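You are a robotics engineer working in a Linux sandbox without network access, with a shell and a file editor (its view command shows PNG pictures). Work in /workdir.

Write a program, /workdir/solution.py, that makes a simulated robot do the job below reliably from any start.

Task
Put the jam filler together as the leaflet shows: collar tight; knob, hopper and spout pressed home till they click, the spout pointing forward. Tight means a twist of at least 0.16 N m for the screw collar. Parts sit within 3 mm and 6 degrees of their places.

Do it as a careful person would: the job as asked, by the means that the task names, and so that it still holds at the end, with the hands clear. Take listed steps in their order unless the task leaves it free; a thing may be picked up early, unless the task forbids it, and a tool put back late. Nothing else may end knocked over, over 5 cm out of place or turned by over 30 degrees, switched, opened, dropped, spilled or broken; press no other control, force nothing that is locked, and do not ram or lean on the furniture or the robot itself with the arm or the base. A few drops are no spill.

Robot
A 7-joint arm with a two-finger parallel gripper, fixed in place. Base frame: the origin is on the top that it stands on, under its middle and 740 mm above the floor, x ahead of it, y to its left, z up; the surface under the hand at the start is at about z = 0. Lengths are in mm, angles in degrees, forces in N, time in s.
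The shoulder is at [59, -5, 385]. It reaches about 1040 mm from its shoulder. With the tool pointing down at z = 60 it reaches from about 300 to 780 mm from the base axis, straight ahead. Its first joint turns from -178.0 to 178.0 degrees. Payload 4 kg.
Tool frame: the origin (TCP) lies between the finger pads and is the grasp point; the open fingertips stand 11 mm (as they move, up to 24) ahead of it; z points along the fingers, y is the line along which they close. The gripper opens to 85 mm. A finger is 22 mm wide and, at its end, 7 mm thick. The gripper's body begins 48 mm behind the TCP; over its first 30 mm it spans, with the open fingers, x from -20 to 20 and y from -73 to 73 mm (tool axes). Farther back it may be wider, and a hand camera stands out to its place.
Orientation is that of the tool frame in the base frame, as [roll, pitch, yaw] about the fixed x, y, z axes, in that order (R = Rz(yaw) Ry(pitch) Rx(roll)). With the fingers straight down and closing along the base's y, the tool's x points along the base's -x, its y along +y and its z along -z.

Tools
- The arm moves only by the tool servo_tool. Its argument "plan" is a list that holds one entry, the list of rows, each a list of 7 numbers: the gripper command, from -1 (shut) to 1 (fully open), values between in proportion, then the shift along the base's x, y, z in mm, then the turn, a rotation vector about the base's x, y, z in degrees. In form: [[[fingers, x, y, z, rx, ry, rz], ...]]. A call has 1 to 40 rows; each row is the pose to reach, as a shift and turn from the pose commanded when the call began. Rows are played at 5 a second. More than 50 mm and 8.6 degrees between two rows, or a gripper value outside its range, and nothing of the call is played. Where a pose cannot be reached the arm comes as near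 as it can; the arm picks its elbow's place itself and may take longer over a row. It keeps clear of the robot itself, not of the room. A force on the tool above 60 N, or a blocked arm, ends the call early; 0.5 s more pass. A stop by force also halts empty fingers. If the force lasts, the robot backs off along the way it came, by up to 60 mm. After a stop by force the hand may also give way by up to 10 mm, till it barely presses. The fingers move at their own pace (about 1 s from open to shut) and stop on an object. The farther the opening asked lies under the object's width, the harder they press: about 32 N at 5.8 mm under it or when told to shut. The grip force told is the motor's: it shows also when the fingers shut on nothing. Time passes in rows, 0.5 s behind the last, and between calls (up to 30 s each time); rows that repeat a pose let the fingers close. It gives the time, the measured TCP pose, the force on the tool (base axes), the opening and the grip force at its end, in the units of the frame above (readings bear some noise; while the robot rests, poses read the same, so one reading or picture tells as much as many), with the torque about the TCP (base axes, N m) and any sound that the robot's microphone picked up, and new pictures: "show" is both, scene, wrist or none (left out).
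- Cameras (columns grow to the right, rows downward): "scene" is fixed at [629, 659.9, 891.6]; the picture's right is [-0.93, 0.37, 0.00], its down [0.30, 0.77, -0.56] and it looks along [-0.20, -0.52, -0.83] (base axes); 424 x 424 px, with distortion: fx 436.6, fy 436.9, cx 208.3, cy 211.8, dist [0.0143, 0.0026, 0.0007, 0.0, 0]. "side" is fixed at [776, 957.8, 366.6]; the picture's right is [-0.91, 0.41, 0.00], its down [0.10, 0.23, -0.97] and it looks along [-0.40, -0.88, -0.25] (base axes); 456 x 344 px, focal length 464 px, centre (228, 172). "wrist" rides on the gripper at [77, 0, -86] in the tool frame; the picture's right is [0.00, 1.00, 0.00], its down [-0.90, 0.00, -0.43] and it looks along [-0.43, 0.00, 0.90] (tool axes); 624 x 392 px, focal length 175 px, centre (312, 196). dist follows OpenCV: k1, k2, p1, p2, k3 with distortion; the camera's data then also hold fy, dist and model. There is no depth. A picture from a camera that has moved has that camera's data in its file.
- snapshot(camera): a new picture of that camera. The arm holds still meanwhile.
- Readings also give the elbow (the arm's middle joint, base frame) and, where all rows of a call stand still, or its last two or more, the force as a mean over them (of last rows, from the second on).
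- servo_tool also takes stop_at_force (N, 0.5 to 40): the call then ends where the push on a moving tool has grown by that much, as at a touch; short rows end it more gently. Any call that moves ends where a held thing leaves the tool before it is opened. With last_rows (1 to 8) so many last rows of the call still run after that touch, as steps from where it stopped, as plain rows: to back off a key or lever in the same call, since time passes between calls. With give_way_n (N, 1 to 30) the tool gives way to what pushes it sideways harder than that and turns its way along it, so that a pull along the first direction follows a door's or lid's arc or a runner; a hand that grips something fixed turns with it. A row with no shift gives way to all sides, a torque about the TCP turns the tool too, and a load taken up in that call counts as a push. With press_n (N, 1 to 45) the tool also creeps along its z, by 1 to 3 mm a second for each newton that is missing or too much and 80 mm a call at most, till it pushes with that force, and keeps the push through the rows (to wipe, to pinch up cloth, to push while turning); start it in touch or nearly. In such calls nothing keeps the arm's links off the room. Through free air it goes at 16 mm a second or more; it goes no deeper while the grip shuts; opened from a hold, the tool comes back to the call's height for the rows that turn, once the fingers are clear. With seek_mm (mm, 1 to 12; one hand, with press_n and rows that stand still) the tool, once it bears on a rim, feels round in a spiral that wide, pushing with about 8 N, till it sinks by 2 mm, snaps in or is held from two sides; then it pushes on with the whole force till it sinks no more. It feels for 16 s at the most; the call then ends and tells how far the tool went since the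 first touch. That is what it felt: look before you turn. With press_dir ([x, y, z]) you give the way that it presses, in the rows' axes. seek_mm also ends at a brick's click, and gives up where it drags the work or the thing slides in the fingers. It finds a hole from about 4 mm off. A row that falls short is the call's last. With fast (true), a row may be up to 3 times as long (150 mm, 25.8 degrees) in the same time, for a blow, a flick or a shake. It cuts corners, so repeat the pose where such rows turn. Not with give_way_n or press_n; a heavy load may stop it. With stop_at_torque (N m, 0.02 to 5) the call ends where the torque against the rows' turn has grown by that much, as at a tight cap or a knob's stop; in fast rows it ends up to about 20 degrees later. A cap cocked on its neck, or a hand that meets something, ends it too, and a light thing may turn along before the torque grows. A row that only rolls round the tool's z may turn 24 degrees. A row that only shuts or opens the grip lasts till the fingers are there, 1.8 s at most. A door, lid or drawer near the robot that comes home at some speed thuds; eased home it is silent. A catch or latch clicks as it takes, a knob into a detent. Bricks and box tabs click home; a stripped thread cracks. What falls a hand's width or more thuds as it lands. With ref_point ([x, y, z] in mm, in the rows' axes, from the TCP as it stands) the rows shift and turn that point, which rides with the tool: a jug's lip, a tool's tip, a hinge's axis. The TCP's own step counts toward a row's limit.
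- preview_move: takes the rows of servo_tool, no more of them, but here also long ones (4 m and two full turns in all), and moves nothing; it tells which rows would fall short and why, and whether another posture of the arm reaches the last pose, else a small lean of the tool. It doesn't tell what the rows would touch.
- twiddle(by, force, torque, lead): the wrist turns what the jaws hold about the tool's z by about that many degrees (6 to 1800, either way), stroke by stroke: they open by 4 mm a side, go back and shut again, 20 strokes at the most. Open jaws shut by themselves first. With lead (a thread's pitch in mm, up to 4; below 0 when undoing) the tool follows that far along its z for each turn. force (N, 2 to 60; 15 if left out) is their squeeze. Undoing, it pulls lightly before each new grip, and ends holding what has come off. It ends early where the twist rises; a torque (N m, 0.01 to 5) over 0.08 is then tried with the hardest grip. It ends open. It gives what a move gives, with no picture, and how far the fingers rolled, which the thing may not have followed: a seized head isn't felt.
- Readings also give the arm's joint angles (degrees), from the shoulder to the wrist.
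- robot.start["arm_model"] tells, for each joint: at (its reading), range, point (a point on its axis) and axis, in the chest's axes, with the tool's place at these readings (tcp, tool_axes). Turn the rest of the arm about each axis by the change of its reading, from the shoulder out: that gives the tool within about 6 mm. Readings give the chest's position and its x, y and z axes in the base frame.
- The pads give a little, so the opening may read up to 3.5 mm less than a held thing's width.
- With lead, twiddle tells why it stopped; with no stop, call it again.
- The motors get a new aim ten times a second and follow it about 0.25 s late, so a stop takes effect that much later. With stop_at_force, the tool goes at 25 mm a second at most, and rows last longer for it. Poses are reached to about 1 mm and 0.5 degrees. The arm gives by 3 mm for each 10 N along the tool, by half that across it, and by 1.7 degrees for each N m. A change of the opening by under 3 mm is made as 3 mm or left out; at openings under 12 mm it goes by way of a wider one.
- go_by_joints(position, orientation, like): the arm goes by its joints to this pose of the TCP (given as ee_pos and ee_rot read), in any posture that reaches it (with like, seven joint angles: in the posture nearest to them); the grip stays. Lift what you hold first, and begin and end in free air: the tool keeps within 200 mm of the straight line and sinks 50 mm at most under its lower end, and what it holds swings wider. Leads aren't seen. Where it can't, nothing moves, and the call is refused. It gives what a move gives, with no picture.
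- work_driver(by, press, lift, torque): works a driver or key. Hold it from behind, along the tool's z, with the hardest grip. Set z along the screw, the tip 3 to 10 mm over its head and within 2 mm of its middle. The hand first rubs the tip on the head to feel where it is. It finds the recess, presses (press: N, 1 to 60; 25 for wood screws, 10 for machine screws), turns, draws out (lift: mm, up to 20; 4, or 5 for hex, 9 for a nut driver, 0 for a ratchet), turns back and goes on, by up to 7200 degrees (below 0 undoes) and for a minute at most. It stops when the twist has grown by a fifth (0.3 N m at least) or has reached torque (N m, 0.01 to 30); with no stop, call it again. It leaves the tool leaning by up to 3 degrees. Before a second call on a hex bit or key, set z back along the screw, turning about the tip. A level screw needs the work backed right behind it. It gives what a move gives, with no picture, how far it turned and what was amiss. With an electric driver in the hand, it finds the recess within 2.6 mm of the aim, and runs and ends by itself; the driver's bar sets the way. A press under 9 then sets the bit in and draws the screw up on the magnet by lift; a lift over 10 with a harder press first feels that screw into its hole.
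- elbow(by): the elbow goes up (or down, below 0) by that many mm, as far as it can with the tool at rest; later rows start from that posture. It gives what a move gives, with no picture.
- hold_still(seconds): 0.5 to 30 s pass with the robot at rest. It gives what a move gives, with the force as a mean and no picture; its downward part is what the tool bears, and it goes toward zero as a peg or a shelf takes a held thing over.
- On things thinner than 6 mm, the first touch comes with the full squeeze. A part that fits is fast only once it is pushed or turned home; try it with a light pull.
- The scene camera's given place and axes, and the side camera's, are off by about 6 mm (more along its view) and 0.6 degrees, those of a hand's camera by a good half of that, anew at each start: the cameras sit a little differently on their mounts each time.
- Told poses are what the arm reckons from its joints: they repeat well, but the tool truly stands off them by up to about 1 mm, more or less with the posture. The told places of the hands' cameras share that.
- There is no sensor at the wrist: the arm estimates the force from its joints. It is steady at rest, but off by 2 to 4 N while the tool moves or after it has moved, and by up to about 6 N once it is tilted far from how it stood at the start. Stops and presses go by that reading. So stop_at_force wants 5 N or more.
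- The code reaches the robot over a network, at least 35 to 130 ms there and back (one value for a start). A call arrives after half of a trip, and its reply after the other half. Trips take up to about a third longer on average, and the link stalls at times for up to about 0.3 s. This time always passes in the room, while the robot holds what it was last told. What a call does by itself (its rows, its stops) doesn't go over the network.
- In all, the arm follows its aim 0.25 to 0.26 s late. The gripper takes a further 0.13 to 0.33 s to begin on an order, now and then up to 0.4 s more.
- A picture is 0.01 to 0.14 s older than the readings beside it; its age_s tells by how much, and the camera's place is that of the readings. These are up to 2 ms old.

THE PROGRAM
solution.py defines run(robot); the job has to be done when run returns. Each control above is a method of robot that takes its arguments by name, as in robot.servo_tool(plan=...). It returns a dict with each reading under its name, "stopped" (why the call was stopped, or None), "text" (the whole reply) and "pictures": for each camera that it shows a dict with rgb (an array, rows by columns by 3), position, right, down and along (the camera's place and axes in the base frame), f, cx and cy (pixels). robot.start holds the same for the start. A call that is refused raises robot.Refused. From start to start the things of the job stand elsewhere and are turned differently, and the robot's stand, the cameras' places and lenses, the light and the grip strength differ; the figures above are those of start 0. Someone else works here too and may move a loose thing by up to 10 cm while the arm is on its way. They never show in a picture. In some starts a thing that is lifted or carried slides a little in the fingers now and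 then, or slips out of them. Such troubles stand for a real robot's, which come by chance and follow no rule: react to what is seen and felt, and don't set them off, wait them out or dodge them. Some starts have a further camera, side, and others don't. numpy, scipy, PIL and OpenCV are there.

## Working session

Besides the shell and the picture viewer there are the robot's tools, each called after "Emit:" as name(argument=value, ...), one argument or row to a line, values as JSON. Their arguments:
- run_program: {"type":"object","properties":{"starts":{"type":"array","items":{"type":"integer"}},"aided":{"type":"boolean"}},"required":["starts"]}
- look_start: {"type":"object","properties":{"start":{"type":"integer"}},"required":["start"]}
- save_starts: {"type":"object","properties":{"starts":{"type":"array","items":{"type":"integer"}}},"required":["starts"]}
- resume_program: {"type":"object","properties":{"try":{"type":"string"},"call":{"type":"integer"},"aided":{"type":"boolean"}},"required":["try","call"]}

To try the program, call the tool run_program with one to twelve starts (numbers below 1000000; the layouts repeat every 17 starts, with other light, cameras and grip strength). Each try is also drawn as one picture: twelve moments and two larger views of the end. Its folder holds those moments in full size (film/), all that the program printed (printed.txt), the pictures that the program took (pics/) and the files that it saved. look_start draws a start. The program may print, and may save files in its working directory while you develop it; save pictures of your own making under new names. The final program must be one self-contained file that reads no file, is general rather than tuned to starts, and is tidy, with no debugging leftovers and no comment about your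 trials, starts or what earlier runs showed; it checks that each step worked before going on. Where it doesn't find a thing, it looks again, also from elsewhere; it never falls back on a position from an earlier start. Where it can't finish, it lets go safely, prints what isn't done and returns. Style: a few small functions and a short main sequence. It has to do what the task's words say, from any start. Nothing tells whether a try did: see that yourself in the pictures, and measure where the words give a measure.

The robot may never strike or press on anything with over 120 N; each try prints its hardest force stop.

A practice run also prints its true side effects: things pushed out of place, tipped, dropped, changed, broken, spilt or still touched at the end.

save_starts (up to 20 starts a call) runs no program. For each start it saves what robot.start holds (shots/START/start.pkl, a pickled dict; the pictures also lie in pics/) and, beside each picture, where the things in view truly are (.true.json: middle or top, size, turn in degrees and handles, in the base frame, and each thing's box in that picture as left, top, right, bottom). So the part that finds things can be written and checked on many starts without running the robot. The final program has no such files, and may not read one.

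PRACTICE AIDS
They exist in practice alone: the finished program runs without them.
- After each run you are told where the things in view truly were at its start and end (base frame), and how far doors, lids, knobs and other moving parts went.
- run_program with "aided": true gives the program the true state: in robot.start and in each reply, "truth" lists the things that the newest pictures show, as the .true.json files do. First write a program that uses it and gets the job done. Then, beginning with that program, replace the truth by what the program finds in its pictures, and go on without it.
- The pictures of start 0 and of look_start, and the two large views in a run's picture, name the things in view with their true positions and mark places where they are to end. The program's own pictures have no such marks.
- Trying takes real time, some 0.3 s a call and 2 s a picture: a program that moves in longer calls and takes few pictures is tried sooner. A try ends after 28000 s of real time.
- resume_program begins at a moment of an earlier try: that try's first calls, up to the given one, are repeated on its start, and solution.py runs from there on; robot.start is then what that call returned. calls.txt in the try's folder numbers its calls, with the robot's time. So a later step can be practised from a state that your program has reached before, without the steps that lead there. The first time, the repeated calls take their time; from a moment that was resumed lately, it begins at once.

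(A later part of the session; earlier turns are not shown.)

```bash
cd /workdir && cat src/a_geometry.py src/b_vision.py
```

```text
"""Puts the jam filler together: spring, plunger, collar, knob, spout, ball, hopper, lid.

Lengths are in mm, angles in degrees, forces in N. A pose is a 4 x 4 matrix.
"""
from collections import namedtuple
from contextlib import suppress
from copy import copy
from functools import cache, cached_property
from itertools import islice, pairwise, product
from operator import itemgetter

import cv2
import numpy as np
from scipy.optimize import least_squares
from scipy.spatial import cKDTree
from scipy.spatial.distance import cdist
from scipy.spatial.transform import Rotation

X, Y, Z = np.eye(3)
SHOULDER = np.array([60.0, 0, 385])
UPPER_ARM, FOREARM, HAND = 421, 314, 310
REACH = 726  # from the shoulder to the wrist
CAMERA = np.array([77.0, 0, -86])  # in the tool frame


# ---------------------------------------------------------------- geometry

def unit(v):
    return v / np.maximum(np.linalg.norm(v, axis=-1, keepdims=True), 1e-9)


def wrap(angle):
    return (angle + 180) % 360 - 180


def bearing(v):
    return np.degrees(np.arctan2(v[1], v[0]))


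def angle_between(a, b):
    return np.degrees(np.arccos(np.clip(unit(a) @ unit(b), -1, 1)))


def turn(rotation_vector):
    return Rotation.from_rotvec(rotation_vector, degrees=True).as_matrix()


def rotation_vector(matrix):
    return Rotation.from_matrix(matrix).as_rotvec(degrees=True)


def pose(position=(0, 0, 0), axes=np.eye(3)):
    matrix = np.eye(4)
    matrix[:3, :3], matrix[:3, 3] = axes, position
    return matrix


def moved(frame, shift):
    return pose(frame[:3, 3] + shift, frame[:3, :3])


def to_world(frame, points):
    return np.asarray(points, float) @ frame[:3, :3].T + frame[:3, 3]


def to_local(frame, points):
    return (points - frame[:3, 3]) @ frame[:3, :3]


def spaced(a, b, step):
    """Points about step apart between a and b."""
    count = max(2, int(np.linalg.norm(b - a) / step))
    return a + np.outer((np.arange(count) + 0.5) / count, b - a)


def circle(radius, z, x=0.0, corners=None):
    """The sides of a level polygon, as pairs of points."""
    count = corners or int(np.clip(radius * 1.5, 12, 40))
    angles = np.linspace(0, 2 * np.pi, count + 1)
    radius = radius if corners else radius / np.cos(np.pi / count)
    points = np.c_[x + radius * np.sin(angles), radius * np.cos(angles), np.full(count + 1, z)]
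    return list(zip(points, points[1:]))


def rectangle(x, y, z):
    points = np.array([[x, y, z], [-x, y, z], [-x, -y, z], [x, -y, z], [x, y, z]], float)
    return list(zip(points, points[1:]))


def post(z0, z1, r0, r1=None, x=0.0):
    return np.array([x, 0.0, z0]), np.array([x, 0.0, z1]), r0, r1 or r0


def ring(axis, count):
    """Directions all round an axis."""
    return turn(np.outer(np.arange(count) * 360 / count, axis)) @ unit(np.cross(axis, [0.6, 0.5, 0.1]))


def tube(a, b, r0, r1):
    """Points all over a cone's side."""
    spokes = ring(unit(b - a), int(max(r0, r1) / 2) + 6)
    return np.concatenate([a + (b - a) * t + spokes * (r0 + (r1 - r0) * t)
                           for t in np.linspace(0, 1, int(np.linalg.norm(b - a) / 12) + 2)])


def slab(x, y, z0, z1):
    """Points along a block's level edges."""
    return np.concatenate([np.linspace(a, b, 12) for z in (z0, z1) for a, b in rectangle(x, y, z)])


def all_directions(count):
    z, angle = np.linspace(-1, 1, count + 2)[1:-1], np.arange(count) * 2.39996
    return np.c_[np.sqrt(1 - z * z) * np.cos(angle), np.sqrt(1 - z * z) * np.sin(angle), z]


DIRECTIONS = all_directions(300)


class Shape:
    """A rigid thing of cones (end, end, radius, radius) and blocks (half x, half y, z, z).

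    Its sharp edges show in pictures. Cores are cones with no outline of their own, bores are hollow cones,
    spots are where its colour shows, and its heart is the point that it is looked at by.
    """

    def __init__(self, colour, heart, cones=(), blocks=(), edges=(), cores=(), bores=(), spots=(), round=False):
        self.colour, self.heart, self.round = colour, np.array(heart, float), round
        self.cones, self.blocks, self.cores, self.bores = list(cones), list(blocks), list(cores), list(bores)
        runs = [spaced(a, b, 5) if np.linalg.norm(b - a) > 10 else [(a + b) / 2] for a, b in edges]
        self.points = np.concatenate(runs + [np.zeros((0, 3))])
        self.tangents = np.array([unit(b - a) for (a, b), run in zip(edges, runs) for _ in run]).reshape(-1, 3)
        self.spots = np.array(spots, float) if len(spots) else np.array([p for a, b, _, _ in self.cones + self.cores for p in spaced(a, b, 6)])
        self.pieces = [tube(*cone) for cone in self.cones + self.cores] + [slab(*block) for block in self.blocks]
        self.skin = np.concatenate(self.pieces)
        self.size = np.linalg.norm(self.skin - self.heart, axis=1).max()

    def distance(self, points):
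        """Signed distance of points, in the thing's own frame, from its surface."""
        parts = []
        for a, b, r0, r1 in self.bores + self.cones + self.cores:
            length = np.linalg.norm(b - a)
            along = (points - a) @ (b - a) / length
            across = np.sqrt(np.maximum(((points - a) ** 2).sum(-1) - along ** 2, 0))
            parts.append([across - r0 - (r1 - r0) * np.clip(along / length, 0, 1), abs(along - length / 2) - length / 2])
        for x, y, z0, z1 in self.blocks:
            parts.append([abs(points[..., 0]) - x, abs(points[..., 1]) - y, abs(points[..., 2] - (z0 + z1) / 2) - (z1 - z0) / 2])
        each = [np.linalg.norm(np.maximum(p, 0), axis=0) + np.minimum(np.max(p, 0), 0) for p in parts]
        return np.max([np.min(each[len(self.bores):], 0)] + [-hollow for hollow in each[:len(self.bores)]], 0)

    def outline(self, eye):
        """Points and tangents of the edges and silhouettes that face an eye."""
        points, tangents = [self.points], [self.tangents]
        for a, b, r0, r1 in self.cones:
            axis = unit(b - a)
            toward = eye - a - axis * ((eye - a) @ axis)
            slant = min(r0 / np.linalg.norm(toward), 1)
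            for side in (-1, 1):
                out = unit(toward) * slant + side * np.cross(axis, unit(toward)) * np.sqrt(1 - slant ** 2)
                seen = max(np.linalg.norm(np.cross(axis, unit(eye - a))), 0.1)
                points.append(spaced(a + r0 * out, b + r1 * out, 3 / seen))
                tangents.append(np.tile(unit(b - a + (r1 - r0) * out), (len(points[-1]), 1)))
        points, tangents = np.concatenate(points), np.concatenate(tangents)
        clear = ~self.hides(points, eye)
        return points[clear], tangents[clear]

    def hides(self, points, eye):
        steps = np.geomspace(1.5, 130, 18)[:, None, None]
        return (self.distance(points + steps * unit(eye - points)) < -0.4).any(0)

    @cached_property
    def sketches(self):
        """The outline from each of DIRECTIONS, thinned to 48 points and their tangents."""
        outlines = [np.array(self.outline(self.heart + 350 * direction)) for direction in DIRECTIONS]
        return np.array([o[:, np.linspace(0, o.shape[1] - 1, 48).round().astype(int)] for o in outlines], np.float32)


class Ball(Shape):
    def outline(self, eye):
        spokes = ring(unit(eye - self.heart), 24)
        return self.heart + self.heart[2] * spokes, np.cross(unit(eye - self.heart), spokes)


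def lathe(colour, *posts, rings, cores=(), bores=(), spots=()):
    """A turned part, from posts (z, z, radius[, radius]) and the rings (radius, z) that show on it."""
    cones, cores, bores = ([post(*size) for size in sizes] for sizes in (posts, cores, bores))
    return Shape(colour, (0, 0, posts[-1][1] / 2), cones, cores=cores, bores=bores, spots=spots, round=True,
                 edges=[side for size in rings for side in circle(*size)])


def spout_shape():
    bend = np.array([[0, 0, 33], [0, 0, 44], [0, -2.9, 51.1], [0, -10, 54], [0, -35, 54], [0, -64.5, 54]], float)
    radii = [4, 4, 4, 4, 4, 2.3]
    low, high = circle(11.4, 17.3, corners=6), circle(11.4, 33, corners=6)
    return Shape("steel", (0, 0, 25), [post(0, 17, 7)] + list(zip(bend, bend[1:], radii, radii[1:])), cores=[post(17, 33, 10.3)],
                 edges=circle(6.5, 0.6) + low + high + [(a[0], b[0]) for a, b in zip(low, high)])


def base_shape():
    mouths = [(23, 60, -56), (17, 60, -56), (18.5, 105, 24), (14.5, 105, 24), (12, 60, 72), (7.7, 60, 72)]
    return Shape("red", (0, 0, 10), [post(44, 60, 23, x=-56), post(44, 105, 18.5, x=24), post(44, 60, 12, x=72)],
                 [(100, 60, 0, 10), (90, 26.5, 10, 44)],
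                 rectangle(100, 60, 0) + rectangle(100, 60, 9) + rectangle(90, 26.5, 44)
                 + [side for mouth in mouths for side in circle(*mouth)],
                 bores=[post(26, 99, 17, x=-56), post(45, 150, 14.3, x=24), post(44, 99, 7.5, x=72)],
                 spots=[(x, y, 10) for x in range(-90, 91, 30) for y in (-50, 50)])


def holder_shape():
    return Shape("blue", (0, 0, 10), blocks=[(32, 115, 0, 10)], edges=rectangle(32, 115, 10) + rectangle(32, 115, 0),
                 spots=[(x, y, 10) for x in (-22, 22) for y in range(-100, 101, 40)])


SHAPES = {
    "base": base_shape(),
    "holder": holder_shape(),
    "spring": lathe("steel", (0, 36, 11.3), rings=[(11, 0.5), (11, 35.5)]),
    "plunger": lathe("grey", (0, 12, 12.8), (12, 84, 5), rings=[(12.7, 0), (12.7, 12.3), (4.2, 83.5)]),
    "collar": lathe("black", (0, 17, 24.3), rings=[(24, 1.2), (23.4, 17), (5.8, 17)], spots=13 * ring(Z, 8) + 11 * Z),
    "knob": lathe("red", (0, 15, 10), (15, 25, 18.7), rings=[(5, 0), (10, 0), (18.7, 15), (18.3, 25)], cores=[(25, 28, 17, 6)]),
    "spout": spout_shape(),
    "ball": Ball("yellow", (0, 0, 9), [post(0, 9, 5, 9), post(9, 18, 9, 5)], round=True),
    "hopper": lathe("grey", (0, 24, 16), (24, 46, 17, 44.5), (46, 100, 44.5),
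                    rings=[(44.5, 100), (41, 100), (44.5, 46)], bores=[(46, 150, 41)], spots=32 * ring(Z, 10) + 65 * Z),
    "lid": lathe("red", (0, 7, 39), (7, 11, 46), (11, 27, 8), (27, 34, 12), rings=[(45.5, 7), (45.5, 11), (12, 34)]),
}

# The robot's pedestal, column and pole.
STAND = [(Shape("black", (0, 0, 50), blocks=[(115, 182, 0, 100)]), pose((15, 52, 0))),
         (Shape("grey", (0, 0, 260), [post(100, 430, 55)]), pose((60, 0, 0))),
         (Shape("black", (0, 0, 500), [post(100, 900, 35)]), pose((-50, 180, 0)))]


# ---------------------------------------------------------------- the hand

def fingertip(gap):
    """How far the fingertips stand ahead of the TCP at an opening."""
    return np.sqrt(57 ** 2 - (gap / 2 - 5.9) ** 2) - 32.7


def bar(start, end, thickness, half_width):
    """Points along a link that runs from start to end in the tool's y-z plane."""
    a, b = np.array([0, *start], float), np.array([0, *end], float)
    across = np.cross(X, unit(b - a)) * thickness / 2
    line = np.linspace(a, b, int(np.linalg.norm(b - a) / 9) + 2)
    return np.concatenate([line + s * across + x * half_width * X for s in (-1, 1) for x in (-1, 0, 1)])


def finger_links(gap):
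    """The convex pieces of both fingers, in the tool frame."""
    y, z = gap / 2, fingertip(gap)
    pieces = [bar((y + 3.5, z), (y + 3.5, z - 37.5), 7, 11),
              bar((y + 10, z - 7), (y + 10, z - 40), 7, 8),
              bar((y + 3, z - 46), (y + 30, z - 46), 13, 13.5),
              bar((y + 7, z - 46), (13, -84), 12, 19.5),
              bar((y + 25, z - 46), (56 + gap / 8, -84), 13, 13.5)]
    return pieces + [piece * [1, -1, 1] for piece in pieces]


def hand_body():
    """Points on the palm, the wrist and the cameras, in the tool frame."""
    rings = [side[0] for z in range(-80, -340, -28) for side in circle(42 if z > -200 else 50, z, corners=10)]
    boxes = [bar((-30, -63), (30, -63), 30, 20), bar((-18, -95), (18, -95), 36, 21) + 83 * X,
             bar((-18, -100), (18, -100), 40, 9) - 44 * X, bar((-48, -148), (48, -148), 36, 28) + 68 * X]
    return np.concatenate([rings] + boxes)


HAND_BODY = hand_body()


# ---------------------------------------------------------------- pictures

class View:
    """A picture with its camera's place. fix corrects that place (shift, turn, in the camera's axes)."""

    def __init__(self, picture, tool=None, gap=None, fix=np.zeros(6)):
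        self.picture, self.rgb, self.tool, self.gap = picture, picture["rgb"], tool, gap
        self.focal = np.array([picture["f"], picture.get("fy", picture["f"])])
        self.middle = np.array([picture["cx"], picture["cy"]]) - 0.5
        self.fields = {}
        self.correct(fix)

    def correct(self, fix):
        axes = np.c_[self.picture["right"], self.picture["down"], self.picture["along"]]
        self.eye, self.axes = self.picture["position"] + axes @ fix[:3], axes @ turn(fix[3:])
        self.free = np.ones(self.rgb.shape[:2], np.float32)
        if self.tool is not None:
            hand = finger_links(self.gap) + [bar((-38, -68), (38, -68), 40, 24)]
            self.free = self.without([to_world(self.tool, piece) for piece in hand], 2 if fix.any() else 8).free

    def without(self, pieces, margin=2):
        """The same view with convex pieces blotted out."""
        blot, view = np.zeros(self.free.shape, np.uint8), copy(self)
        for piece in pieces:
            ahead = piece[(piece - self.eye) @ self.axes[:, 2] > 10]
            if len(ahead):
                cv2.fillConvexPoly(blot, cv2.convexHull(self.project(ahead).round().astype(np.int32)), 1)
        view.free = self.free * (1 - cv2.dilate(blot, np.ones((2 * margin + 1,) * 2, np.uint8)))
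        view.fields = {}
        return view

    def project(self, points):
        local = (points - self.eye) @ self.axes
        return self.middle + self.focal * local[..., :2] / np.maximum(local[..., 2:], 1)

    def rays(self, pixels):
        return unit(np.c_[(pixels - self.middle) / self.focal, np.ones(len(pixels))] @ self.axes.T)

    def sample(self, image, points):
        """An image's values where a 2D array of points shows; 0 outside of the picture."""
        return cv2.remap(image, self.project(points).astype(np.float32), None, cv2.INTER_LINEAR)

    def edges(self, blur):
        """Edge strength times (cos, sin) of twice the edge normal's angle."""
        if blur not in self.fields:
            image = cv2.GaussianBlur(np.sqrt(self.rgb.astype(np.float32)), (0, 0), 0.6)
            dx, dy = cv2.Scharr(image, -1, 1, 0) / 32, cv2.Scharr(image, -1, 0, 1) / 32
            field = np.dstack([(dx * dx - dy * dy).mean(2), 2 * (dx * dy).mean(2)])
            strength = np.sqrt(np.linalg.norm(field, axis=2, keepdims=True)) + 1e-6
            field = field / strength / (strength + 0.5) * self.free[..., None]
            self.fields[blur] = cv2.GaussianBlur(field, (0, 0), blur) if blur else field
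        return self.fields[blur]

    def paint(self, colour):
        """Where the picture has that colour."""
        if colour not in self.fields:
            image = cv2.GaussianBlur(self.rgb.astype(np.float32), (0, 0), 0.7) + 4
            pale = image[(image.min(2) > 0.7 * image.max(2)) & (image.mean(2) > np.percentile(image.mean(2), 60))]
            r, g, b = cv2.split(image / np.median(pale, 0) if len(pale) else image / 160)
            most, least = np.maximum.reduce([r, g, b]), np.minimum.reduce([r, g, b])
            masks = {"red": (r > 1.6 * g) & (g < 1.35 * b), "yellow": (g > 1.6 * b) & (g > 0.7 * r) & (r > 0.3),
                     "brown": (r > 1.7 * b) & (g > 1.25 * b) & (g < 0.8 * r) & (g < 0.8),
                     "blue": b > 1.6 * r, "black": (most < 0.62) & (most < 1.6 * least), "grey": most < 1.6 * least,
                     "pale": (least > 0.6) & (most < 1.25 * least)}
            backdrop = cv2.medianBlur(self.rgb, 2 * int(2700 / max(self.eye[2], 150)) + 1)
            detail = abs(np.sqrt(self.rgb, dtype=np.float32) - np.sqrt(backdrop, dtype=np.float32)).mean(2)
            masks["steel"] = np.clip(cv2.GaussianBlur(detail * masks["grey"], (0, 0), 1) - 0.2, 0, 0.8)
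            self.fields.update({name: (mask * self.free).astype(np.float32) for name, mask in masks.items()})
        return self.fields[colour]


def feature_matches(views):
    """For pairs of views, the pixels in which both show the same spot."""
    sift, found, pairs = cv2.SIFT_create(contrastThreshold=0.012), [], []
    for view in views:
        keys, words = sift.detectAndCompute(cv2.cvtColor(view.rgb, cv2.COLOR_RGB2GRAY), view.free.astype(np.uint8))
        found.append((np.array([key.pt for key in keys]) - 0.25, words))
    for i, j in zip(*np.triu_indices(len(views), 1)):
        best = [(m.queryIdx, m.trainIdx) for m, n in cv2.BFMatcher().knnMatch(found[i][1], found[j][1], k=2)
                if m.distance < 0.75 * n.distance]
        if best and np.linalg.norm(views[i].eye - views[j].eye) > 40:
            first, second = np.array(best).T
            pairs.append((views[i], views[j], found[i][0][first], found[j][0][second]))
    return pairs


def triangulate(pairs, fix=np.zeros(6)):
    """Where the matched rays meet, by how many pixels they miss, and the sine between them."""
    rows = []
    for one, other, pixels, other_pixels in pairs:
        (p, a), (q, b) = [(v.eye + v.axes @ fix[:3], v.rays(uv) @ v.axes @ turn(fix[3:]).T @ v.axes.T)
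                          for v, uv in ((one, pixels), (other, other_pixels))]
        normal, line = np.cross(a, b), unit(q - p)
        miss = one.focal[0] * (normal @ line) / np.sqrt((np.cross(a, line) ** 2 + np.cross(b, line) ** 2).sum(1))
        depth = (np.cross(q - p, b) * normal).sum(1) / np.maximum((normal ** 2).sum(1), 1e-9)
        rows.append(np.c_[p + a * depth[:, None], np.where(depth > 80, miss, 99), np.linalg.norm(normal, axis=1)])
    rows = np.concatenate(rows)
    return rows[:, :3], rows[:, 3], rows[:, 4]


def calibrate(pairs):
    """The correction of the hand camera's place that makes matched rays meet, the top's spots at z = 0."""
    def misses(fix, good, on_top):
        points, miss, sine = triangulate(pairs, fix)
        return np.r_[miss[good], (points[:, 2] * sine)[on_top] * 0.3, fix / [4, 4, 4, 0.4, 0.4, 0.4] * 0.3]

    fix, levels = np.zeros(6), np.arange(-15, 15.1, 0.5)
    for limit, band in ((5, 8), (1.5, 4), (1, 2.5)):
        points, miss, sine = triangulate(pairs, fix)
        on_top = (abs(miss) < limit) & (sine > 0.15) & (abs(points[:, 2] - levels[:, None]) < band)
        fix = least_squares(misses, fix, loss="cauchy", f_scale=0.4, args=(abs(miss) < limit, on_top[on_top.sum(1).argmax()])).x
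    return fix
```

```bash
cd /workdir && cat src/c_find.py src/d_scene.py
```

```text
# ---------------------------------------------------------------- finding parts

def batch(frames, points):
    """Points, one set for all frames or one for each, in the world."""
    return points @ frames[:, :3, :3].transpose(0, 2, 1) + frames[:, None, :3, 3]


def edge_match(view, points, tangents, blur):
    """How well each row of outline points lies on the picture's edges, and how much of it is in sight."""
    pixels = view.project(points)
    du, dv = np.moveaxis(unit(view.project(points + tangents) - pixels), -1, 0)
    pixels = pixels.astype(np.float32)
    field, free = (cv2.remap(image, pixels, None, cv2.INTER_LINEAR) for image in (view.edges(blur), view.free))
    return (field[..., 0] * (dv * dv - du * du) - field[..., 1] * 2 * du * dv).mean(1), free.mean(1)


def paint_match(shape, frames, views):
    spots = batch(frames, shape.spots)
    painted = sum(view.sample(view.paint(shape.colour), spots).mean(1) for view in views)
    return painted / (sum(view.sample(view.free, spots).mean(1) for view in views) + 0.1)


def rough_match(shape, frames, views, blur):
    """The evidence for a shape at each of many frames."""
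    matches = []
    for view in views:
        eyes = ((view.eye - frames[:, None, :3, 3]) @ frames[:, :3, :3])[:, 0] - shape.heart
        sketch = shape.sketches[(eyes @ DIRECTIONS.T).argmax(1)]
        matches.append(edge_match(view, batch(frames, sketch[:, 0]), sketch[:, 1] @ frames[:, :3, :3].transpose(0, 2, 1), blur))
    match, sight = np.sum(matches, 0)
    return match / (sight + 0.15 * len(views)) * paint_match(shape, frames, views)


def nudged(shape, frames, steps):
    """Frames, or one frame, after a step each: a shift, and a turn about the shape's heart."""
    result = np.tile(np.eye(4), (len(steps), 1, 1))
    result[:, :3, :3] = turn(steps[:, 3:]) @ frames[..., :3, :3]
    result[:, :3, 3] = frames[..., :3, 3] + steps[:, :3] + (frames[..., :3, :3] - result[:, :3, :3]) @ shape.heart
    return result


def outline_in(view, shape, frame, covers):
    """The shape's outline as a view sees it, without what the covers (shape, frame) hide."""
    points, tangents = shape.outline(to_local(frame, view.eye))
    for cover, cover_frame in covers:
        seen = ~cover.hides(to_local(cover_frame, to_world(frame, points)), to_local(cover_frame, view.eye))
        points, tangents = points[seen], tangents[seen]
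    return points, tangents


def in_sight(shape, frame, view, covers):
    """About what share of a shape's edges a view can show."""
    points = to_world(frame, outline_in(view, shape, frame, covers)[0])
    return view.sample(view.free, points[None]).sum() / len(shape.points) if len(points) else 0


def fit(shape, frame, views, freedom, covers=(), stiffness=0):
    """The best frame nearby and its evidence. Each row of freedom is a likely step (shift, turn)."""
    random, spread, gone = np.random.default_rng(0), np.eye(len(freedom)), 0
    for blur in (2, 2, 1, 1, 1, 0.6, 0.6, 0.6, 0.6, 0.6, 0.6):
        draws = random.multivariate_normal(np.zeros(len(freedom)), spread, 30 * len(freedom))
        draws = np.r_[draws[:1] * 0, draws, -draws]
        frames, matches = nudged(shape, frame, draws @ freedom), [np.zeros((2, len(draws)))]
        for view in views:
            points, tangents = outline_in(view, shape, frame, covers)
            if len(points) > 8:
                matches.append(edge_match(view, batch(frames, points), tangents @ frames[:, :3, :3].transpose(0, 2, 1), blur))
        match, sight = np.sum(matches, 0)
        score = match / (sight[0] + 0.15 * len(views))
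        best = draws[np.argsort(stiffness * ((gone + draws) ** 2).sum(1) - score)[:len(draws) // 8]]
        frame, gone = nudged(shape, frame, best.mean(0, keepdims=True) @ freedom)[0], gone + best.mean(0)
        spread = best.T @ best / len(best) + 0.1 * spread
    return frame, score[0] - stiffness * gone @ gone


def refit(shape, frame, views, usual, unusual, covers=()):
    """Fits a thing that is expected at a frame. The unusual steps are taken only where they match clearly better."""
    near, far = fit(shape, frame, views, usual, covers, 0.02), fit(shape, frame, views, unusual, covers, 0.003)
    return far if far[1] > 1.2 * near[1] + 0.02 else near


def steps_of(shifts, turns=()):
    return np.array([[*shift, 0, 0, 0] for shift in shifts] + [[0, 0, 0, *swing] for swing in turns], float)


def freedom_of(shape, frame, resting):
    """The steps open to a part that rests on a level top, or that lies anyhow."""
    swing = np.degrees(3 / shape.size)
    steps = np.diag([3, 3, 3, swing, swing, swing])
    if resting:
        return steps[[0, 1] if shape.round and abs(frame[2, 2]) > 0.99 else [0, 1, 5]]
    return np.r_[steps[:3], np.c_[np.zeros((3, 3)), swing * frame[:3, :3].T][:2 if shape.round else 3]]


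def rests(name, fallen):
    """For each way in which a part may rest, its frames at all headings, with its heart above the origin."""
    shape, ways = SHAPES[name], []
    for tilt, roll in USUAL_RESTS.get(name, [(0, 0)]) + FALLEN_RESTS.get(name, []) * fallen:
        axes = turn(tilt * Y) @ turn(roll * Z)
        lowest = ((shape.pieces[-1] if name == "spout" else shape.skin) @ axes[2]).min()
        yaws = [0] if shape.round and tilt % 180 == 0 else np.arange(0, 360, 12 if shape.size < 100 else 6)
        ways.append(np.array([pose(-(a @ shape.heart) * [1, 1, 0] - lowest * Z, a) for a in turn(np.outer(yaws, Z)) @ axes]))
    return ways


# Tilt and roll of a part as it lies: the spout on either side or with its nozzle over the table's edge.
USUAL_RESTS = {"spout": [(90, 7), (90, 173), (90, 60), (90, 120)]}
FALLEN_RESTS = {"spring": [(90, 0)], "plunger": [(96, 0)], "collar": [(180, 0), (90, 0)], "knob": [(180, 0), (90, 0), (60, 0)],
                "hopper": [(180, 0), (90, 0)], "lid": [(180, 0), (130, 0)]}


def likely_places(shape, views, centre, reach):
    """Places near centre, first those where the pictures show the shape's colour or, for a grey one, edges."""
    steps = np.arange(-reach, reach + 1, np.clip(shape.size / 8, 3, 6))
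    grid = np.stack(np.meshgrid(steps, steps, [0]), -1)[:, :, 0] + centre * [1, 1, 0]
    raised = grid + (shape.heart[2] if shape.round else 10) * Z
    clues = [np.linalg.norm(view.edges(0), axis=2) if shape.colour == "grey" else view.paint(shape.colour) for view in views]
    clue = sum(view.sample(image, raised) for view, image in zip(views, clues))
    clue = clue / (sum(view.sample(view.free, raised) for view in views) + 0.15 * len(views))
    clue = cv2.GaussianBlur(clue, (0, 0), max(2, shape.size / 16))
    places = grid.reshape(-1, 3)[np.argsort(-clue.ravel())]
    return places[np.linalg.norm((places - centre)[:, :2], axis=1) < reach + 6]


def candidates(shape, attitudes, places, views):
    """The frames at which a shape's colour shows best, from all of its attitudes at the likeliest places."""
    frames = np.tile(attitudes[:, None], (1, min(len(places), 20000, 100000 // len(attitudes)), 1, 1))
    frames[..., :3, 3] += places[:frames.shape[1]]
    paint = np.minimum([paint_match(shape, some, views) for some in frames], 0.8)
    return frames.transpose(1, 0, 2, 3).reshape(-1, 4, 4)[np.argsort(-paint.T.ravel(), kind="stable")[:15000]]


def grounded(shape, frames, scene):
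    """The frames, raised or lowered till a slender shape touches what it lies on. A pipe that hangs down doesn't count."""
    ends, radii = zip(*[end for a, b, r0, r1 in shape.cones + shape.cores for end in ((a, r0), (b, r1))])
    ends = batch(frames, np.array(ends))
    heights = ends[..., 2] - radii - scene.level(ends.reshape(-1, 3)).reshape(len(frames), -1)
    hanging = (ends[..., 2].min(1, keepdims=True) < -15) & (np.array(radii) < 5)
    frames[:, 2, 3] -= np.where(hanging, np.inf, heights).min(1)
    return frames


def best_few(frames, scores, keep):
    """The frames with the best scores, but not all from one place."""
    order = np.argsort(-scores)[:6 * keep]
    crowd = np.tril(cdist(frames[order, :2, 3], frames[order, :2, 3]) < 80, -1).sum(1)
    return frames[order[np.argsort(-scores[order] / (1 + 2 * crowd / keep))[:keep]]]


def shortlist(shape, frames, views, scene, level):
    """Narrows many frames down to a few unlike ones, letting each wander, level or leaning, to where it matches better."""
    random, swing = np.random.default_rng(0), np.degrees(4 / shape.size)
    spread = np.array([2.5, 2.5, 0, 0, 0, swing] if level else [2.5, 2.5, 0, 1.5 * swing, 1.5 * swing, swing])
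    scores = rough_match(shape, frames, views, 2)
    for keep, blur, reach in ((300, 2, 1), (150, 1.5, 1), (100, 1, 0.7), (70, 1, 0.7), (50, 1, 0.5), (40, 0.6, 0.4))[3 * level:]:
        frames = best_few(frames, scores, keep)
        steps = random.normal(size=(len(frames), (1000 if level else 3000) // keep, 6)) * spread * reach
        steps[:, 0] = 0
        frames = nudged(shape, np.repeat(frames, steps.shape[1], 0), steps.reshape(-1, 6))
        frames = frames if level else grounded(shape, frames, scene)
        scores = rough_match(shape, frames, views, blur).reshape(steps.shape[:2])
        frames, scores = frames[np.arange(len(scores)) * steps.shape[1] + scores.argmax(1)], scores.max(1)
    marks, chosen = batch(frames, np.array([end for cone in shape.cones for end in cone[:2]] or shape.spots)), []
    for index in np.argsort(-scores):
        if all(np.linalg.norm(marks[index] - marks[other], axis=1).max() > 7 for other in chosen):
            chosen.append(index)
    return best_few(frames[chosen], scores[chosen], 3 if level else 4)


def over_the_edge(shape, frame, views):
    """How far the pictures agree that there is no top where a thing reaches under its level."""
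    skin = to_world(frame, shape.skin)
    around = skin[skin[:, 2] < -6, None] + 14 * ring(Z, 6)
    if not len(around):
        return 1
    pale, sight = (sum(view.sample(image(view), around).mean() for view in views) for image in (lambda v: v.paint("pale"), lambda v: v.free))
    return min(1, 1.5 * (1 - pale / (sight + 0.1)))


def stands_out(shape, frame, views):
    """How much of the glinting detail round a steel part is the part's own; about 1 where nearly all of it is."""
    if shape.colour != "steel":
        return 1
    pieces, detail = [to_world(frame, piece) for piece in shape.pieces], np.full(2, 1e-6)
    for view in views:
        scale = view.focal[0] / np.linalg.norm(view.eye - frame[:3, 3])
        detail += [(view.paint("steel") * (1 - view.without(pieces, int(margin * scale + 1.5)).free)).sum() for margin in (2, 22)]
    return np.clip((detail[0] / detail[1] - 0.35) / 0.4, 0.1, 1.2)


def likeness(shape, frame, views, scene):
    """How well all but the edges fits a part at a frame. The parts are laid out near the base."""
    away = np.linalg.norm((frame - scene.frames.get("base", frame))[:2, 3])
    return (paint_match(shape, frame[None], views)[0] * over_the_edge(shape, frame, views) * stands_out(shape, frame, views)
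            * np.interp(away, (350, 430), (1, 0.5 if shape.colour in ("steel", "grey") else 1)))


def search(name, views, scene, centre, reach, fallen=False):
    """The frame in which a part most likely rests within reach of centre, and the evidence for it."""
    shape, views, found = SHAPES[name], scene.unexplained(views, name), []
    places = likely_places(shape, views, centre, reach)
    places += np.outer(scene.level(places), Z) * (not shape.blocks)
    for way, attitudes in enumerate(rests(name, fallen)):
        level, trust = name != "spout", 1 if way < len(USUAL_RESTS.get(name, [0])) else 0.85
        for start in shortlist(shape, candidates(shape, attitudes, places, views), views, scene, level):
            frame, evidence = fit(shape, start, views, freedom_of(shape, start, level) / 2)
            if not level and abs((settled := grounded(shape, np.array([frame]), scene)[0]) - frame).max() < 3:
                frame = settled
            found.append((frame, trust * evidence * likeness(shape, frame, views, scene)))
    return max(found, key=itemgetter(1))


# ---------------------------------------------------------------- the scene

def find_leaflet(points):
    """The leaning sheet on which most of the points above the top lie, as a shape and its frame."""
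    points, best = points[(points[:, 2] > 20) & (points[:, 2] < 280)], []
    for yaw in range(0, 360, 2):
        axes = turn(yaw * Z) @ turn(63 * X)
        offsets = points @ axes[:, 2]
        near = abs(offsets[:, None] - offsets) < 5
        if len(points) and near.sum(1).max() > len(best):
            best, frame = points[near[near.sum(1).argmax()]], pose(axes=axes)
    if len(best) < 12:
        return []
    across, _, offset = to_local(frame, best).T
    left, right = np.percentile(across, [2, 98])
    foot = np.array([(left + right) / 2, -offset.mean() * frame[2, 2] / frame[2, 1], offset.mean()])
    half_width = max(430 - (right - left) / 2, 230)
    return [(Shape("grey", (0, 0, 0), blocks=[(half_width, 152, -8, 2)]), moved(frame, to_world(frame, foot + 149 * Y)))]


def find_clutter(views, centre):
    """Points in the space that the brown things of the neighbouring job may take up."""
    steps = np.arange(-450, 451, 9)
    grid = np.stack(np.meshgrid(steps, steps, np.arange(8, 120, 14)), -1).reshape(len(steps), -1, 3) + centre * [1, 1, 0]
    brown = sum(view.sample(cv2.morphologyEx(view.paint("brown"), cv2.MORPH_CLOSE, np.ones((7, 7))), grid) for view in views)
    sight = sum(view.sample(view.free, grid) for view in views)
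    taken = (brown > 0.7 * sight) & (sight > 1.5)
    return grid[np.logical_and.accumulate(taken.reshape(len(steps), len(steps), -1), 2).reshape(taken.shape)]


class Scene:
    """What is known to stand on the top: the job's things by name, and others to keep clear of."""

    def __init__(self):
        self.frames, self.fitted, self.views = {}, set(), []
        self.others, self.clutter = STAND, cKDTree(np.zeros((1, 3)))

    def things(self, but=()):
        return [(SHAPES[name], frame) for name, frame in self.frames.items() if name not in but] + self.others

    def clearance(self, points, but=(), most=40):
        """How far each point is from the nearest thing, up to most."""
        flat = points.reshape(-1, 3)
        room = np.minimum(self.clutter.query(flat, distance_upper_bound=most + 6)[0] - 6, most)
        for shape, frame in self.things(but):
            local = to_local(frame, flat)
            near = ((local > shape.skin.min(0) - most) & (local < shape.skin.max(0) + most)).all(1)
            if near.any():
                room[near] = np.minimum(room[near], shape.distance(local[near]))
        return room.reshape(points.shape[:-1])

    def level(self, places):
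        """The height of the top, or of the plate that lies on it, at each place."""
        height = np.zeros(len(places))
        for name in {"base", "holder"} & set(self.frames):
            local = abs(to_local(self.frames[name], places))
            for x, y, _, top in SHAPES[name].blocks:
                height[(local[:, 0] < x) & (local[:, 1] < y)] = top
        return height

    def bare(self, places):
        """Whether the top showed bare at each of a 2D array of places."""
        return np.max([view.sample(view.paint("pale"), places * [1, 1, 0]) for view in self.views], 0) > 0.5

    def unexplained(self, views, name):
        """The views without what is known to be something other than the named part."""
        pieces = [to_world(frame, piece) for shape, frame in self.things([name, "holder"])
                  for piece in shape.pieces if piece[:, 2].max() > 10.5 or not shape.blocks or shape.colour == "grey"]
        views = [view.without(pieces, 1) for view in views]
        for view in views:
            view.free *= 1 - cv2.dilate(cv2.morphologyEx(view.paint("brown"), cv2.MORPH_OPEN, np.ones((2, 2))), np.ones((9, 9)))
            view.fields = {}
        return views
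```

```bash
cd /workdir && cat src/e_arm.py src/f_plan.py
```

```text
# ---------------------------------------------------------------- the arm

class Trouble(Exception):
    """A step didn't go as it should."""


class Lost(Trouble):
    """A part slipped out of the fingers."""


def hand_axes(heading, tilt=0):
    """Fingers down and the camera toward heading, then tilted about the line along which they close."""
    return turn(heading * Z) @ np.diag([1.0, -1, -1]) @ turn(tilt * Y)


def joints(tools):
    """For each tool pose, the stretch from the shoulder to the wrist and the angles of the elbow and the wrist's joints."""
    x, y, z = (tools[:, :3, 3] - HAND * tools[:, :3, 2] - SHOULDER).T
    stretch = np.sqrt(x * x + y * y + z * z)
    elbow = np.arccos(np.clip((stretch ** 2 - UPPER_ARM ** 2 - FOREARM ** 2) / (2 * UPPER_ARM * FOREARM), -1, 1))
    slope = np.arctan2(np.hypot(x, y), z) - np.arctan2(FOREARM * np.sin(elbow), UPPER_ARM + FOREARM * np.cos(elbow)) + elbow
    wrist = Rotation.from_euler("ZY", np.c_[np.arctan2(y, x), slope]).inv().as_matrix() @ tools[:, :3, :3]
    return stretch, *np.degrees([elbow, np.arctan2(wrist[:, 1, 2], wrist[:, 0, 2]), np.arccos(np.clip(wrist[:, 2, 2], -1, 1)),
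                                 np.arctan2(wrist[:, 2, 1], -wrist[:, 2, 0])])


def posture(tools):
    """For each tool pose, the wrist's roll and about how many degrees the joints stay from their limits."""
    stretch, elbow, swivel, bend, roll = joints(tools)
    back, straight = 180 * (abs(swivel) > 100), np.clip(1 - bend / 25, 0, 1)
    swivel = wrap(swivel + back)
    roll = wrap(180 + back - roll - swivel * straight)
    return roll, np.min([(REACH - 3 - stretch) / 2, 142 - elbow, 112 - bend, 100 - abs(swivel) + 200 * straight, 140 - abs(roll)], 0)


def polar(tool, roll):
    """A tool pose as radius, azimuth, height, twist and tilt, the twist on the turn that the wrist's roll is on."""
    offset, lean = tool[:3, 3] - SHOULDER, np.cross(-Z, tool[:3, 2])
    heading = bearing(turn(-unit(lean) * angle_between(-Z, tool[:3, 2])) @ tool[:3, 0])
    twist = roll + wrap(heading - bearing(offset) - roll)
    return np.r_[np.hypot(*offset[:2]), bearing(offset), tool[2, 3], twist, rotation_vector(hand_axes(heading).T @ tool[:3, :3])]


def from_polar(c):
    """The tool pose, drawn in and set upright as far as the arm's joints need."""
    out = turn(c[1] * Z) @ X
    tools = np.tile(pose(SHOULDER * X + c[0] * out + c[2] * Z), (41, 1, 1))
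    tools[:, :3, :3] = hand_axes(c[1] + c[3]) @ turn(np.outer(np.linspace(1, 0, 41), c[4:]))
    wrists = tools[:, :3, 3] - HAND * tools[:, :3, 2] - SHOULDER
    spare = np.sqrt(np.maximum(REACH ** 2 - (wrists ** 2).sum(1) + (wrists @ out) ** 2, 0)) - wrists @ out
    tools[:, :3, 3] += np.outer(np.minimum(spare, 0), out)
    _, elbow, _, bend, _ = joints(tools)
    return tools[np.maximum(np.maximum(elbow - 143, bend - 114), 0).argmin()]


def sweep(a, b):
    """Tool poses from one polar pose to another, about a row's length apart."""
    d = b - a
    length = np.linalg.norm([d[0], np.radians(d[1]) * max(a[0], b[0]), d[2]])
    count = int(max(length / 40, (abs(d[1] + d[3]) + np.linalg.norm(d[4:])) / 8)) + 1
    return [from_polar(c) for c in np.linspace(a, b, count + 1)[1:]]


def between(a, b, step, angle):
    """Poses on the straight way from one pose to another."""
    shift, swing = b[:3, 3] - a[:3, 3], rotation_vector(b[:3, :3] @ a[:3, :3].T)
    count = int(max(np.linalg.norm(shift) / step, np.linalg.norm(swing) / angle)) + 1
    return [pose(a[:3, 3] + share * shift, turn(share * swing) @ a[:3, :3]) for share in np.linspace(0, 1, count + 1)[1:]]


class Arm:
    """The robot's arm, with the last readings, its camera's correction and what it holds."""

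    def __init__(self, robot):
        self.robot, self.opening, self.fix = robot, 85, np.zeros(6)
        self.held, self.hold, self.taken_with, self.clicked = None, None, None, False
        self.note(robot.start)

    def note(self, reply):
        self.reply, self.gap, self.roll = reply, reply["finger_gap"], reply["joint angles"][6]
        self.tool = pose(reply["ee_pos"], Rotation.from_euler("xyz", reply["ee_rot"], degrees=True).as_matrix())
        self.clicked |= any(line.startswith("heard") and ("snap" in line or "click" in line) for line in reply["text"].split("\n"))
        return reply

    def follow(self, tools, **options):
        """Plays tool poses as rows. Returns why they were stopped, if they were."""
        start, fingers = self.tool, self.opening / 42.5 - 1
        tools = [tool for a, b in pairwise([start, *tools]) for tool in between(a, b, 45, 8.2)]
        for first in range(0, len(tools), 40):
            rows = [[fingers, *(t[:3, 3] - start[:3, 3]), *rotation_vector(t[:3, :3] @ start[:3, :3].T)] for t in tools[first:first + 40]]
            self.note(self.robot.servo_tool(plan=[np.round(rows, 3).tolist()], **options))
            if self.held and (self.gap < 2.5 or "left the tool" in (self.reply["stopped"] or "")):
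                lost, self.held = self.held, None
                raise Lost(f"the {lost} left the fingers")
            if self.reply["stopped"]:
                return self.reply["stopped"]
            start = tools[first:first + 40][-1]

    def line(self, goal, step=15, **options):
        return self.follow(between(self.tool, goal, step, 6) + [goal], **options)

    def settle(self, goal):
        """Works off what the joints' friction leaves of a move."""
        for _ in range(3):
            if np.abs(goal - self.tool)[:3, 3].max() > 0.25 or np.abs(goal - self.tool)[:3, :3].max() > 0.004:
                self.line(goal)

    def grip(self, opening):
        self.opening = float(np.clip(opening, 0, 85))
        self.follow([self.tool] * 2)

    def look(self):
        return View(self.robot.snapshot(camera="wrist")["pictures"]["wrist"], self.tool, self.gap, self.fix)

    def points(self):
        """Points on the hand and on what it holds, in the tool frame."""
        load = [to_world(self.hold, SHAPES[self.held].skin)] if self.held else []
        return np.concatenate(finger_links(self.gap) + [HAND_BODY] + load)

    def travel(self, goal, scene):
        """Goes to a pose by way of the lowest height at which the way across is clear."""
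        a, b, ways = polar(self.tool, self.roll), polar(goal, posture(goal[None])[0][0]), []
        for height in np.arange(max(a[2], b[2]), max(a[2], b[2], 400) + 1, 20):
            up, over = (np.r_[c[:2], height, c[3:]] for c in (a, b))
            across = np.array([from_polar(up)] + sweep(up, (up + over) / 2) + sweep((up + over) / 2, over))
            points = batch(across, self.points())
            ways.append((min(scene.clearance(points, [self.held]).min(), points[..., 2].min() - 15, 25), -height, up, over))
            if ways[-1][0] == 25:
                break
        _, _, up, over = max(ways, key=lambda way: way[:2])
        stopped = self.follow(sweep(a, up) + sweep(up, over) + sweep(over, b) + [from_polar(b)] * 2)
        if stopped or np.linalg.norm((self.tool - from_polar(b))[:3, 3]) > 8:
            raise Trouble(f"the arm didn't get there ({stopped or 'out of reach'})")


# ---------------------------------------------------------------- choosing poses

Grasp = namedtuple("Grasp", "tool width cost")  # the tool's pose is in the part's frame
Plan = namedtuple("Plan", "cost grasp goal")

# Where a part is pinched, the best first: the height on its axis, its width there, how far the fingertips
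# reach past that point, and how far beside the pads' middle it lies. The hopper's 5 mm are its wall.
PINCHES = {
    "spring": [(30, 22.7, 7, 0), (28, 22.7, 2, 0), (18, 22.7, 6, 0)],
    "plunger": [(72, 10, 11, 0), (48, 10, 5, 0), (48, 10, 4, 6), (6, 25.6, 6, 0), (45, 10, 0, 0)],
    "collar": [(11, 48.8, 7, 0), (11, 48.8, 3, 0), (8.5, 48.8, 4, 6), (9, 48.8, 0, 0)],
    "knob": [(20, 38, 6, 0), (20, 38, 2, 0), (20, 38, 4, 6), (5, 20, 4, 6)],
    "ball": [(9, 18, 6.5, 0), (9, 18, 4, 0), (9, 18, 4, 5), (9, 18, 2, 0)],
    "hopper": [(88, 5, 10, 0), (95, 5, 3, 7), (10, 32, 7, 0)],
    "lid": [(29, 23.7, 12, 0), (29, 23.7, 7, 0), (29, 23.7, 2, 0)],
}
OPEN_BY, RELEASE_BY = 14, 8


def pinches(point, closing, width, depth, cost, aside=0, count=24):
    """Grasps from all round that close along one line on a point."""
    approaches = turn(np.outer(np.arange(count) * 360 / count, closing)) @ (Z if abs(closing[2]) < 0.5 else X)
    return [Grasp(pose(point, np.c_[np.cross(y, z), y, z]) @ pose((x, 0, depth - fingertip(width))), width, cost)
            for z in approaches for y in (closing, -closing) for x in {aside, -aside}]


def spout_grasps():
    """Grasps on the hexagon, ranked by how much of it the pads cover, and others that serve only to move the spout."""
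    for spin, height, depth in product(np.add.outer((0, 60, 120), (-6, 0, 6, 30)).flat, (20, 22, 25), (0, 1.5, 3, 4.5, 6)):
        closing, askew = turn(spin * Z) @ Y, abs((spin + 30) % 60 - 30)
        width = round(23 * np.cos(np.radians(askew)))
        halves = np.array([[side * out * np.cross(closing, Z) + z * Z for out in (0, 2, 4, 6) for z in range(18, 33)] for side in (-1, 1)])
        for grasp in pinches(height * Z, closing, width, depth, 0, count=48):
            x, _, z = to_local(grasp.tool, halves).T
            covered = ((abs(x) < 11) & (z < fingertip(width))).mean(0).min()
            if covered > 0.38:
                yield grasp._replace(cost=12 * (1 - covered) + askew % 30 / 15)
    for depth in (5, 3.5, 2):
        yield from pinches(np.array([0, -4, 29]), Z, 58, depth + 2, 8 - depth / 2)
        for radius in (24, 36):
            yield from pinches(np.array([0, -radius, 54]), Z, 8, depth, 9 - depth / 2)
        for spin, height in product(range(0, 180, 15), (0, 3)):
            yield from pinches(height * Z, turn(spin * Z) @ Y, 14, depth + 1, 6 - depth / 2 - height / 3)


@cache
def grasps(name):
    """The ways to hold a part."""
    if name == "spout":
        return list(spout_grasps())
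    return [grasp for rank, (height, width, depth, aside) in enumerate(PINCHES[name])
            for closing in turn(np.outer(np.arange(0, 180, 15), Z)) @ Y for offset in ((-43, 43) if width == 5 else (0,))
            for grasp in pinches(height * Z + offset * closing, closing, width, depth, 0.5 * rank, aside)]


def strain(scene, tools, width, opening, name):
    """How awkward each tool pose is for a grip of a width that opens so far; infinite where it can't be had."""
    cost, slack = np.full(len(tools), np.inf), posture(tools)[1]
    fingers = np.concatenate(finger_links(opening) + finger_links(width)[::5])
    possible = (slack > 0) & (tools[:, 2, 2] < -0.55) & ((tools[:, 2, :3] @ fingers.T).min(1) + tools[:, 2, 3] > 0.5)
    if possible.any():
        near = scene.clearance(batch(tools[possible], fingers), [name], 20).min(1) - 1
        far = scene.clearance(batch(tools[possible], HAND_BODY), [name]).min(1) - 3
        cost[possible] = (15 / (slack[possible] + 3) + 4 * np.hypot(*tools[possible, :2, 2].T)
                          + 6 / np.maximum(near, 1e-6) + 30 / np.maximum(far, 1e-6))
    return np.where(cost < 60, cost, np.inf)


def picks(scene, name, frame):
    """The grasps by which a part can be taken where it lies, each with its cost, the easiest first."""
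    found = []
    for width in {grasp.width for grasp in grasps(name)}:
        some = [grasp for grasp in grasps(name) if grasp.width == width]
        costs = strain(scene, frame @ np.array([grasp.tool for grasp in some]), width, width + OPEN_BY, name)
        hand = np.concatenate(finger_links(width + OPEN_BY) + finger_links(width + 7)[::5] + [HAND_BODY])
        found += [(cost + grasp.cost, grasp) for cost, grasp in zip(costs, some)
                  if cost < np.inf and SHAPES[name].distance(to_world(grasp.tool, hand)).min() > 1.5]
    return sorted(found, key=lambda item: item[0])


def best_plan(scene, name, frame, goals, goal_costs, tilt=56):
    """The easiest grasp that takes a part from a frame to one of the goal frames with at most that tilt, or None."""
    plans, tried = [], set()
    for cost, grasp in picks(scene, name, frame):
        kind = tuple(grasp.tool[2].round(2)) if SHAPES[name].round else len(tried)
        if kind not in tried and len(tried) < 100 and (goals[:, 2, :3] @ grasp.tool[:3, 2]).min() < -np.cos(np.radians(tilt)):
            tried.add(kind)
            costs = cost + goal_costs + strain(scene, goals @ grasp.tool, grasp.width, grasp.width + RELEASE_BY, name)
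            plans.append(Plan(costs.min(), grasp, goals[costs.argmin()]))
    return min((plan for plan in plans if plan.cost < np.inf), key=lambda plan: plan.cost, default=None)


def viewpoint(scene, arm, point, slant, earlier):
    """A tool pose from which the hand camera has a clear sight of a point, at a slant and unlike the earlier views."""
    azimuth, tools, costs = bearing(point - SHOULDER), [], []
    sights = turn([[0, 0, 0], [0, -22, 0], [45, -12, 0], [-45, -12, 0]]) @ Z
    for distance, lean, tilt, twist, aside in product((200, 250, 320), (-20, 0, 18, 36), (0, 18), range(-120, 121, 30), sights):
        axes = turn(turn(azimuth * Z) @ Y * -lean) @ hand_axes(azimuth + twist, tilt)
        sight = axes @ aside
        tools.append(pose(point - distance * sight - axes @ CAMERA, axes))
        apart = min([angle_between(sight, point - view.eye) for view in earlier] + [45])
        costs.append(distance / 50 + (abs(angle_between(sight, -Z) - slant) - apart) / 6 + abs(twist - arm.roll) / 100)
    tools = np.array(tools)
    rays = np.linspace(point, batch(tools, CAMERA[None])[:, 0], 16, axis=1)[:, 3:]
    blocked = np.maximum(25 - scene.clearance(rays).min(1), 0)
    fingers = batch(tools, np.concatenate(finger_links(arm.gap))[::4])
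    room = np.minimum(scene.clearance(fingers).min(1), fingers[..., 2].min(1) - 15)
    costs = costs + strain(scene, tools, arm.gap, arm.gap, None) + blocked / 6 + np.where(room < 25, np.inf, 0)
    if costs.min() == np.inf:
        raise Trouble("there is no room to look from")
    return tools[costs.argmin()]
```

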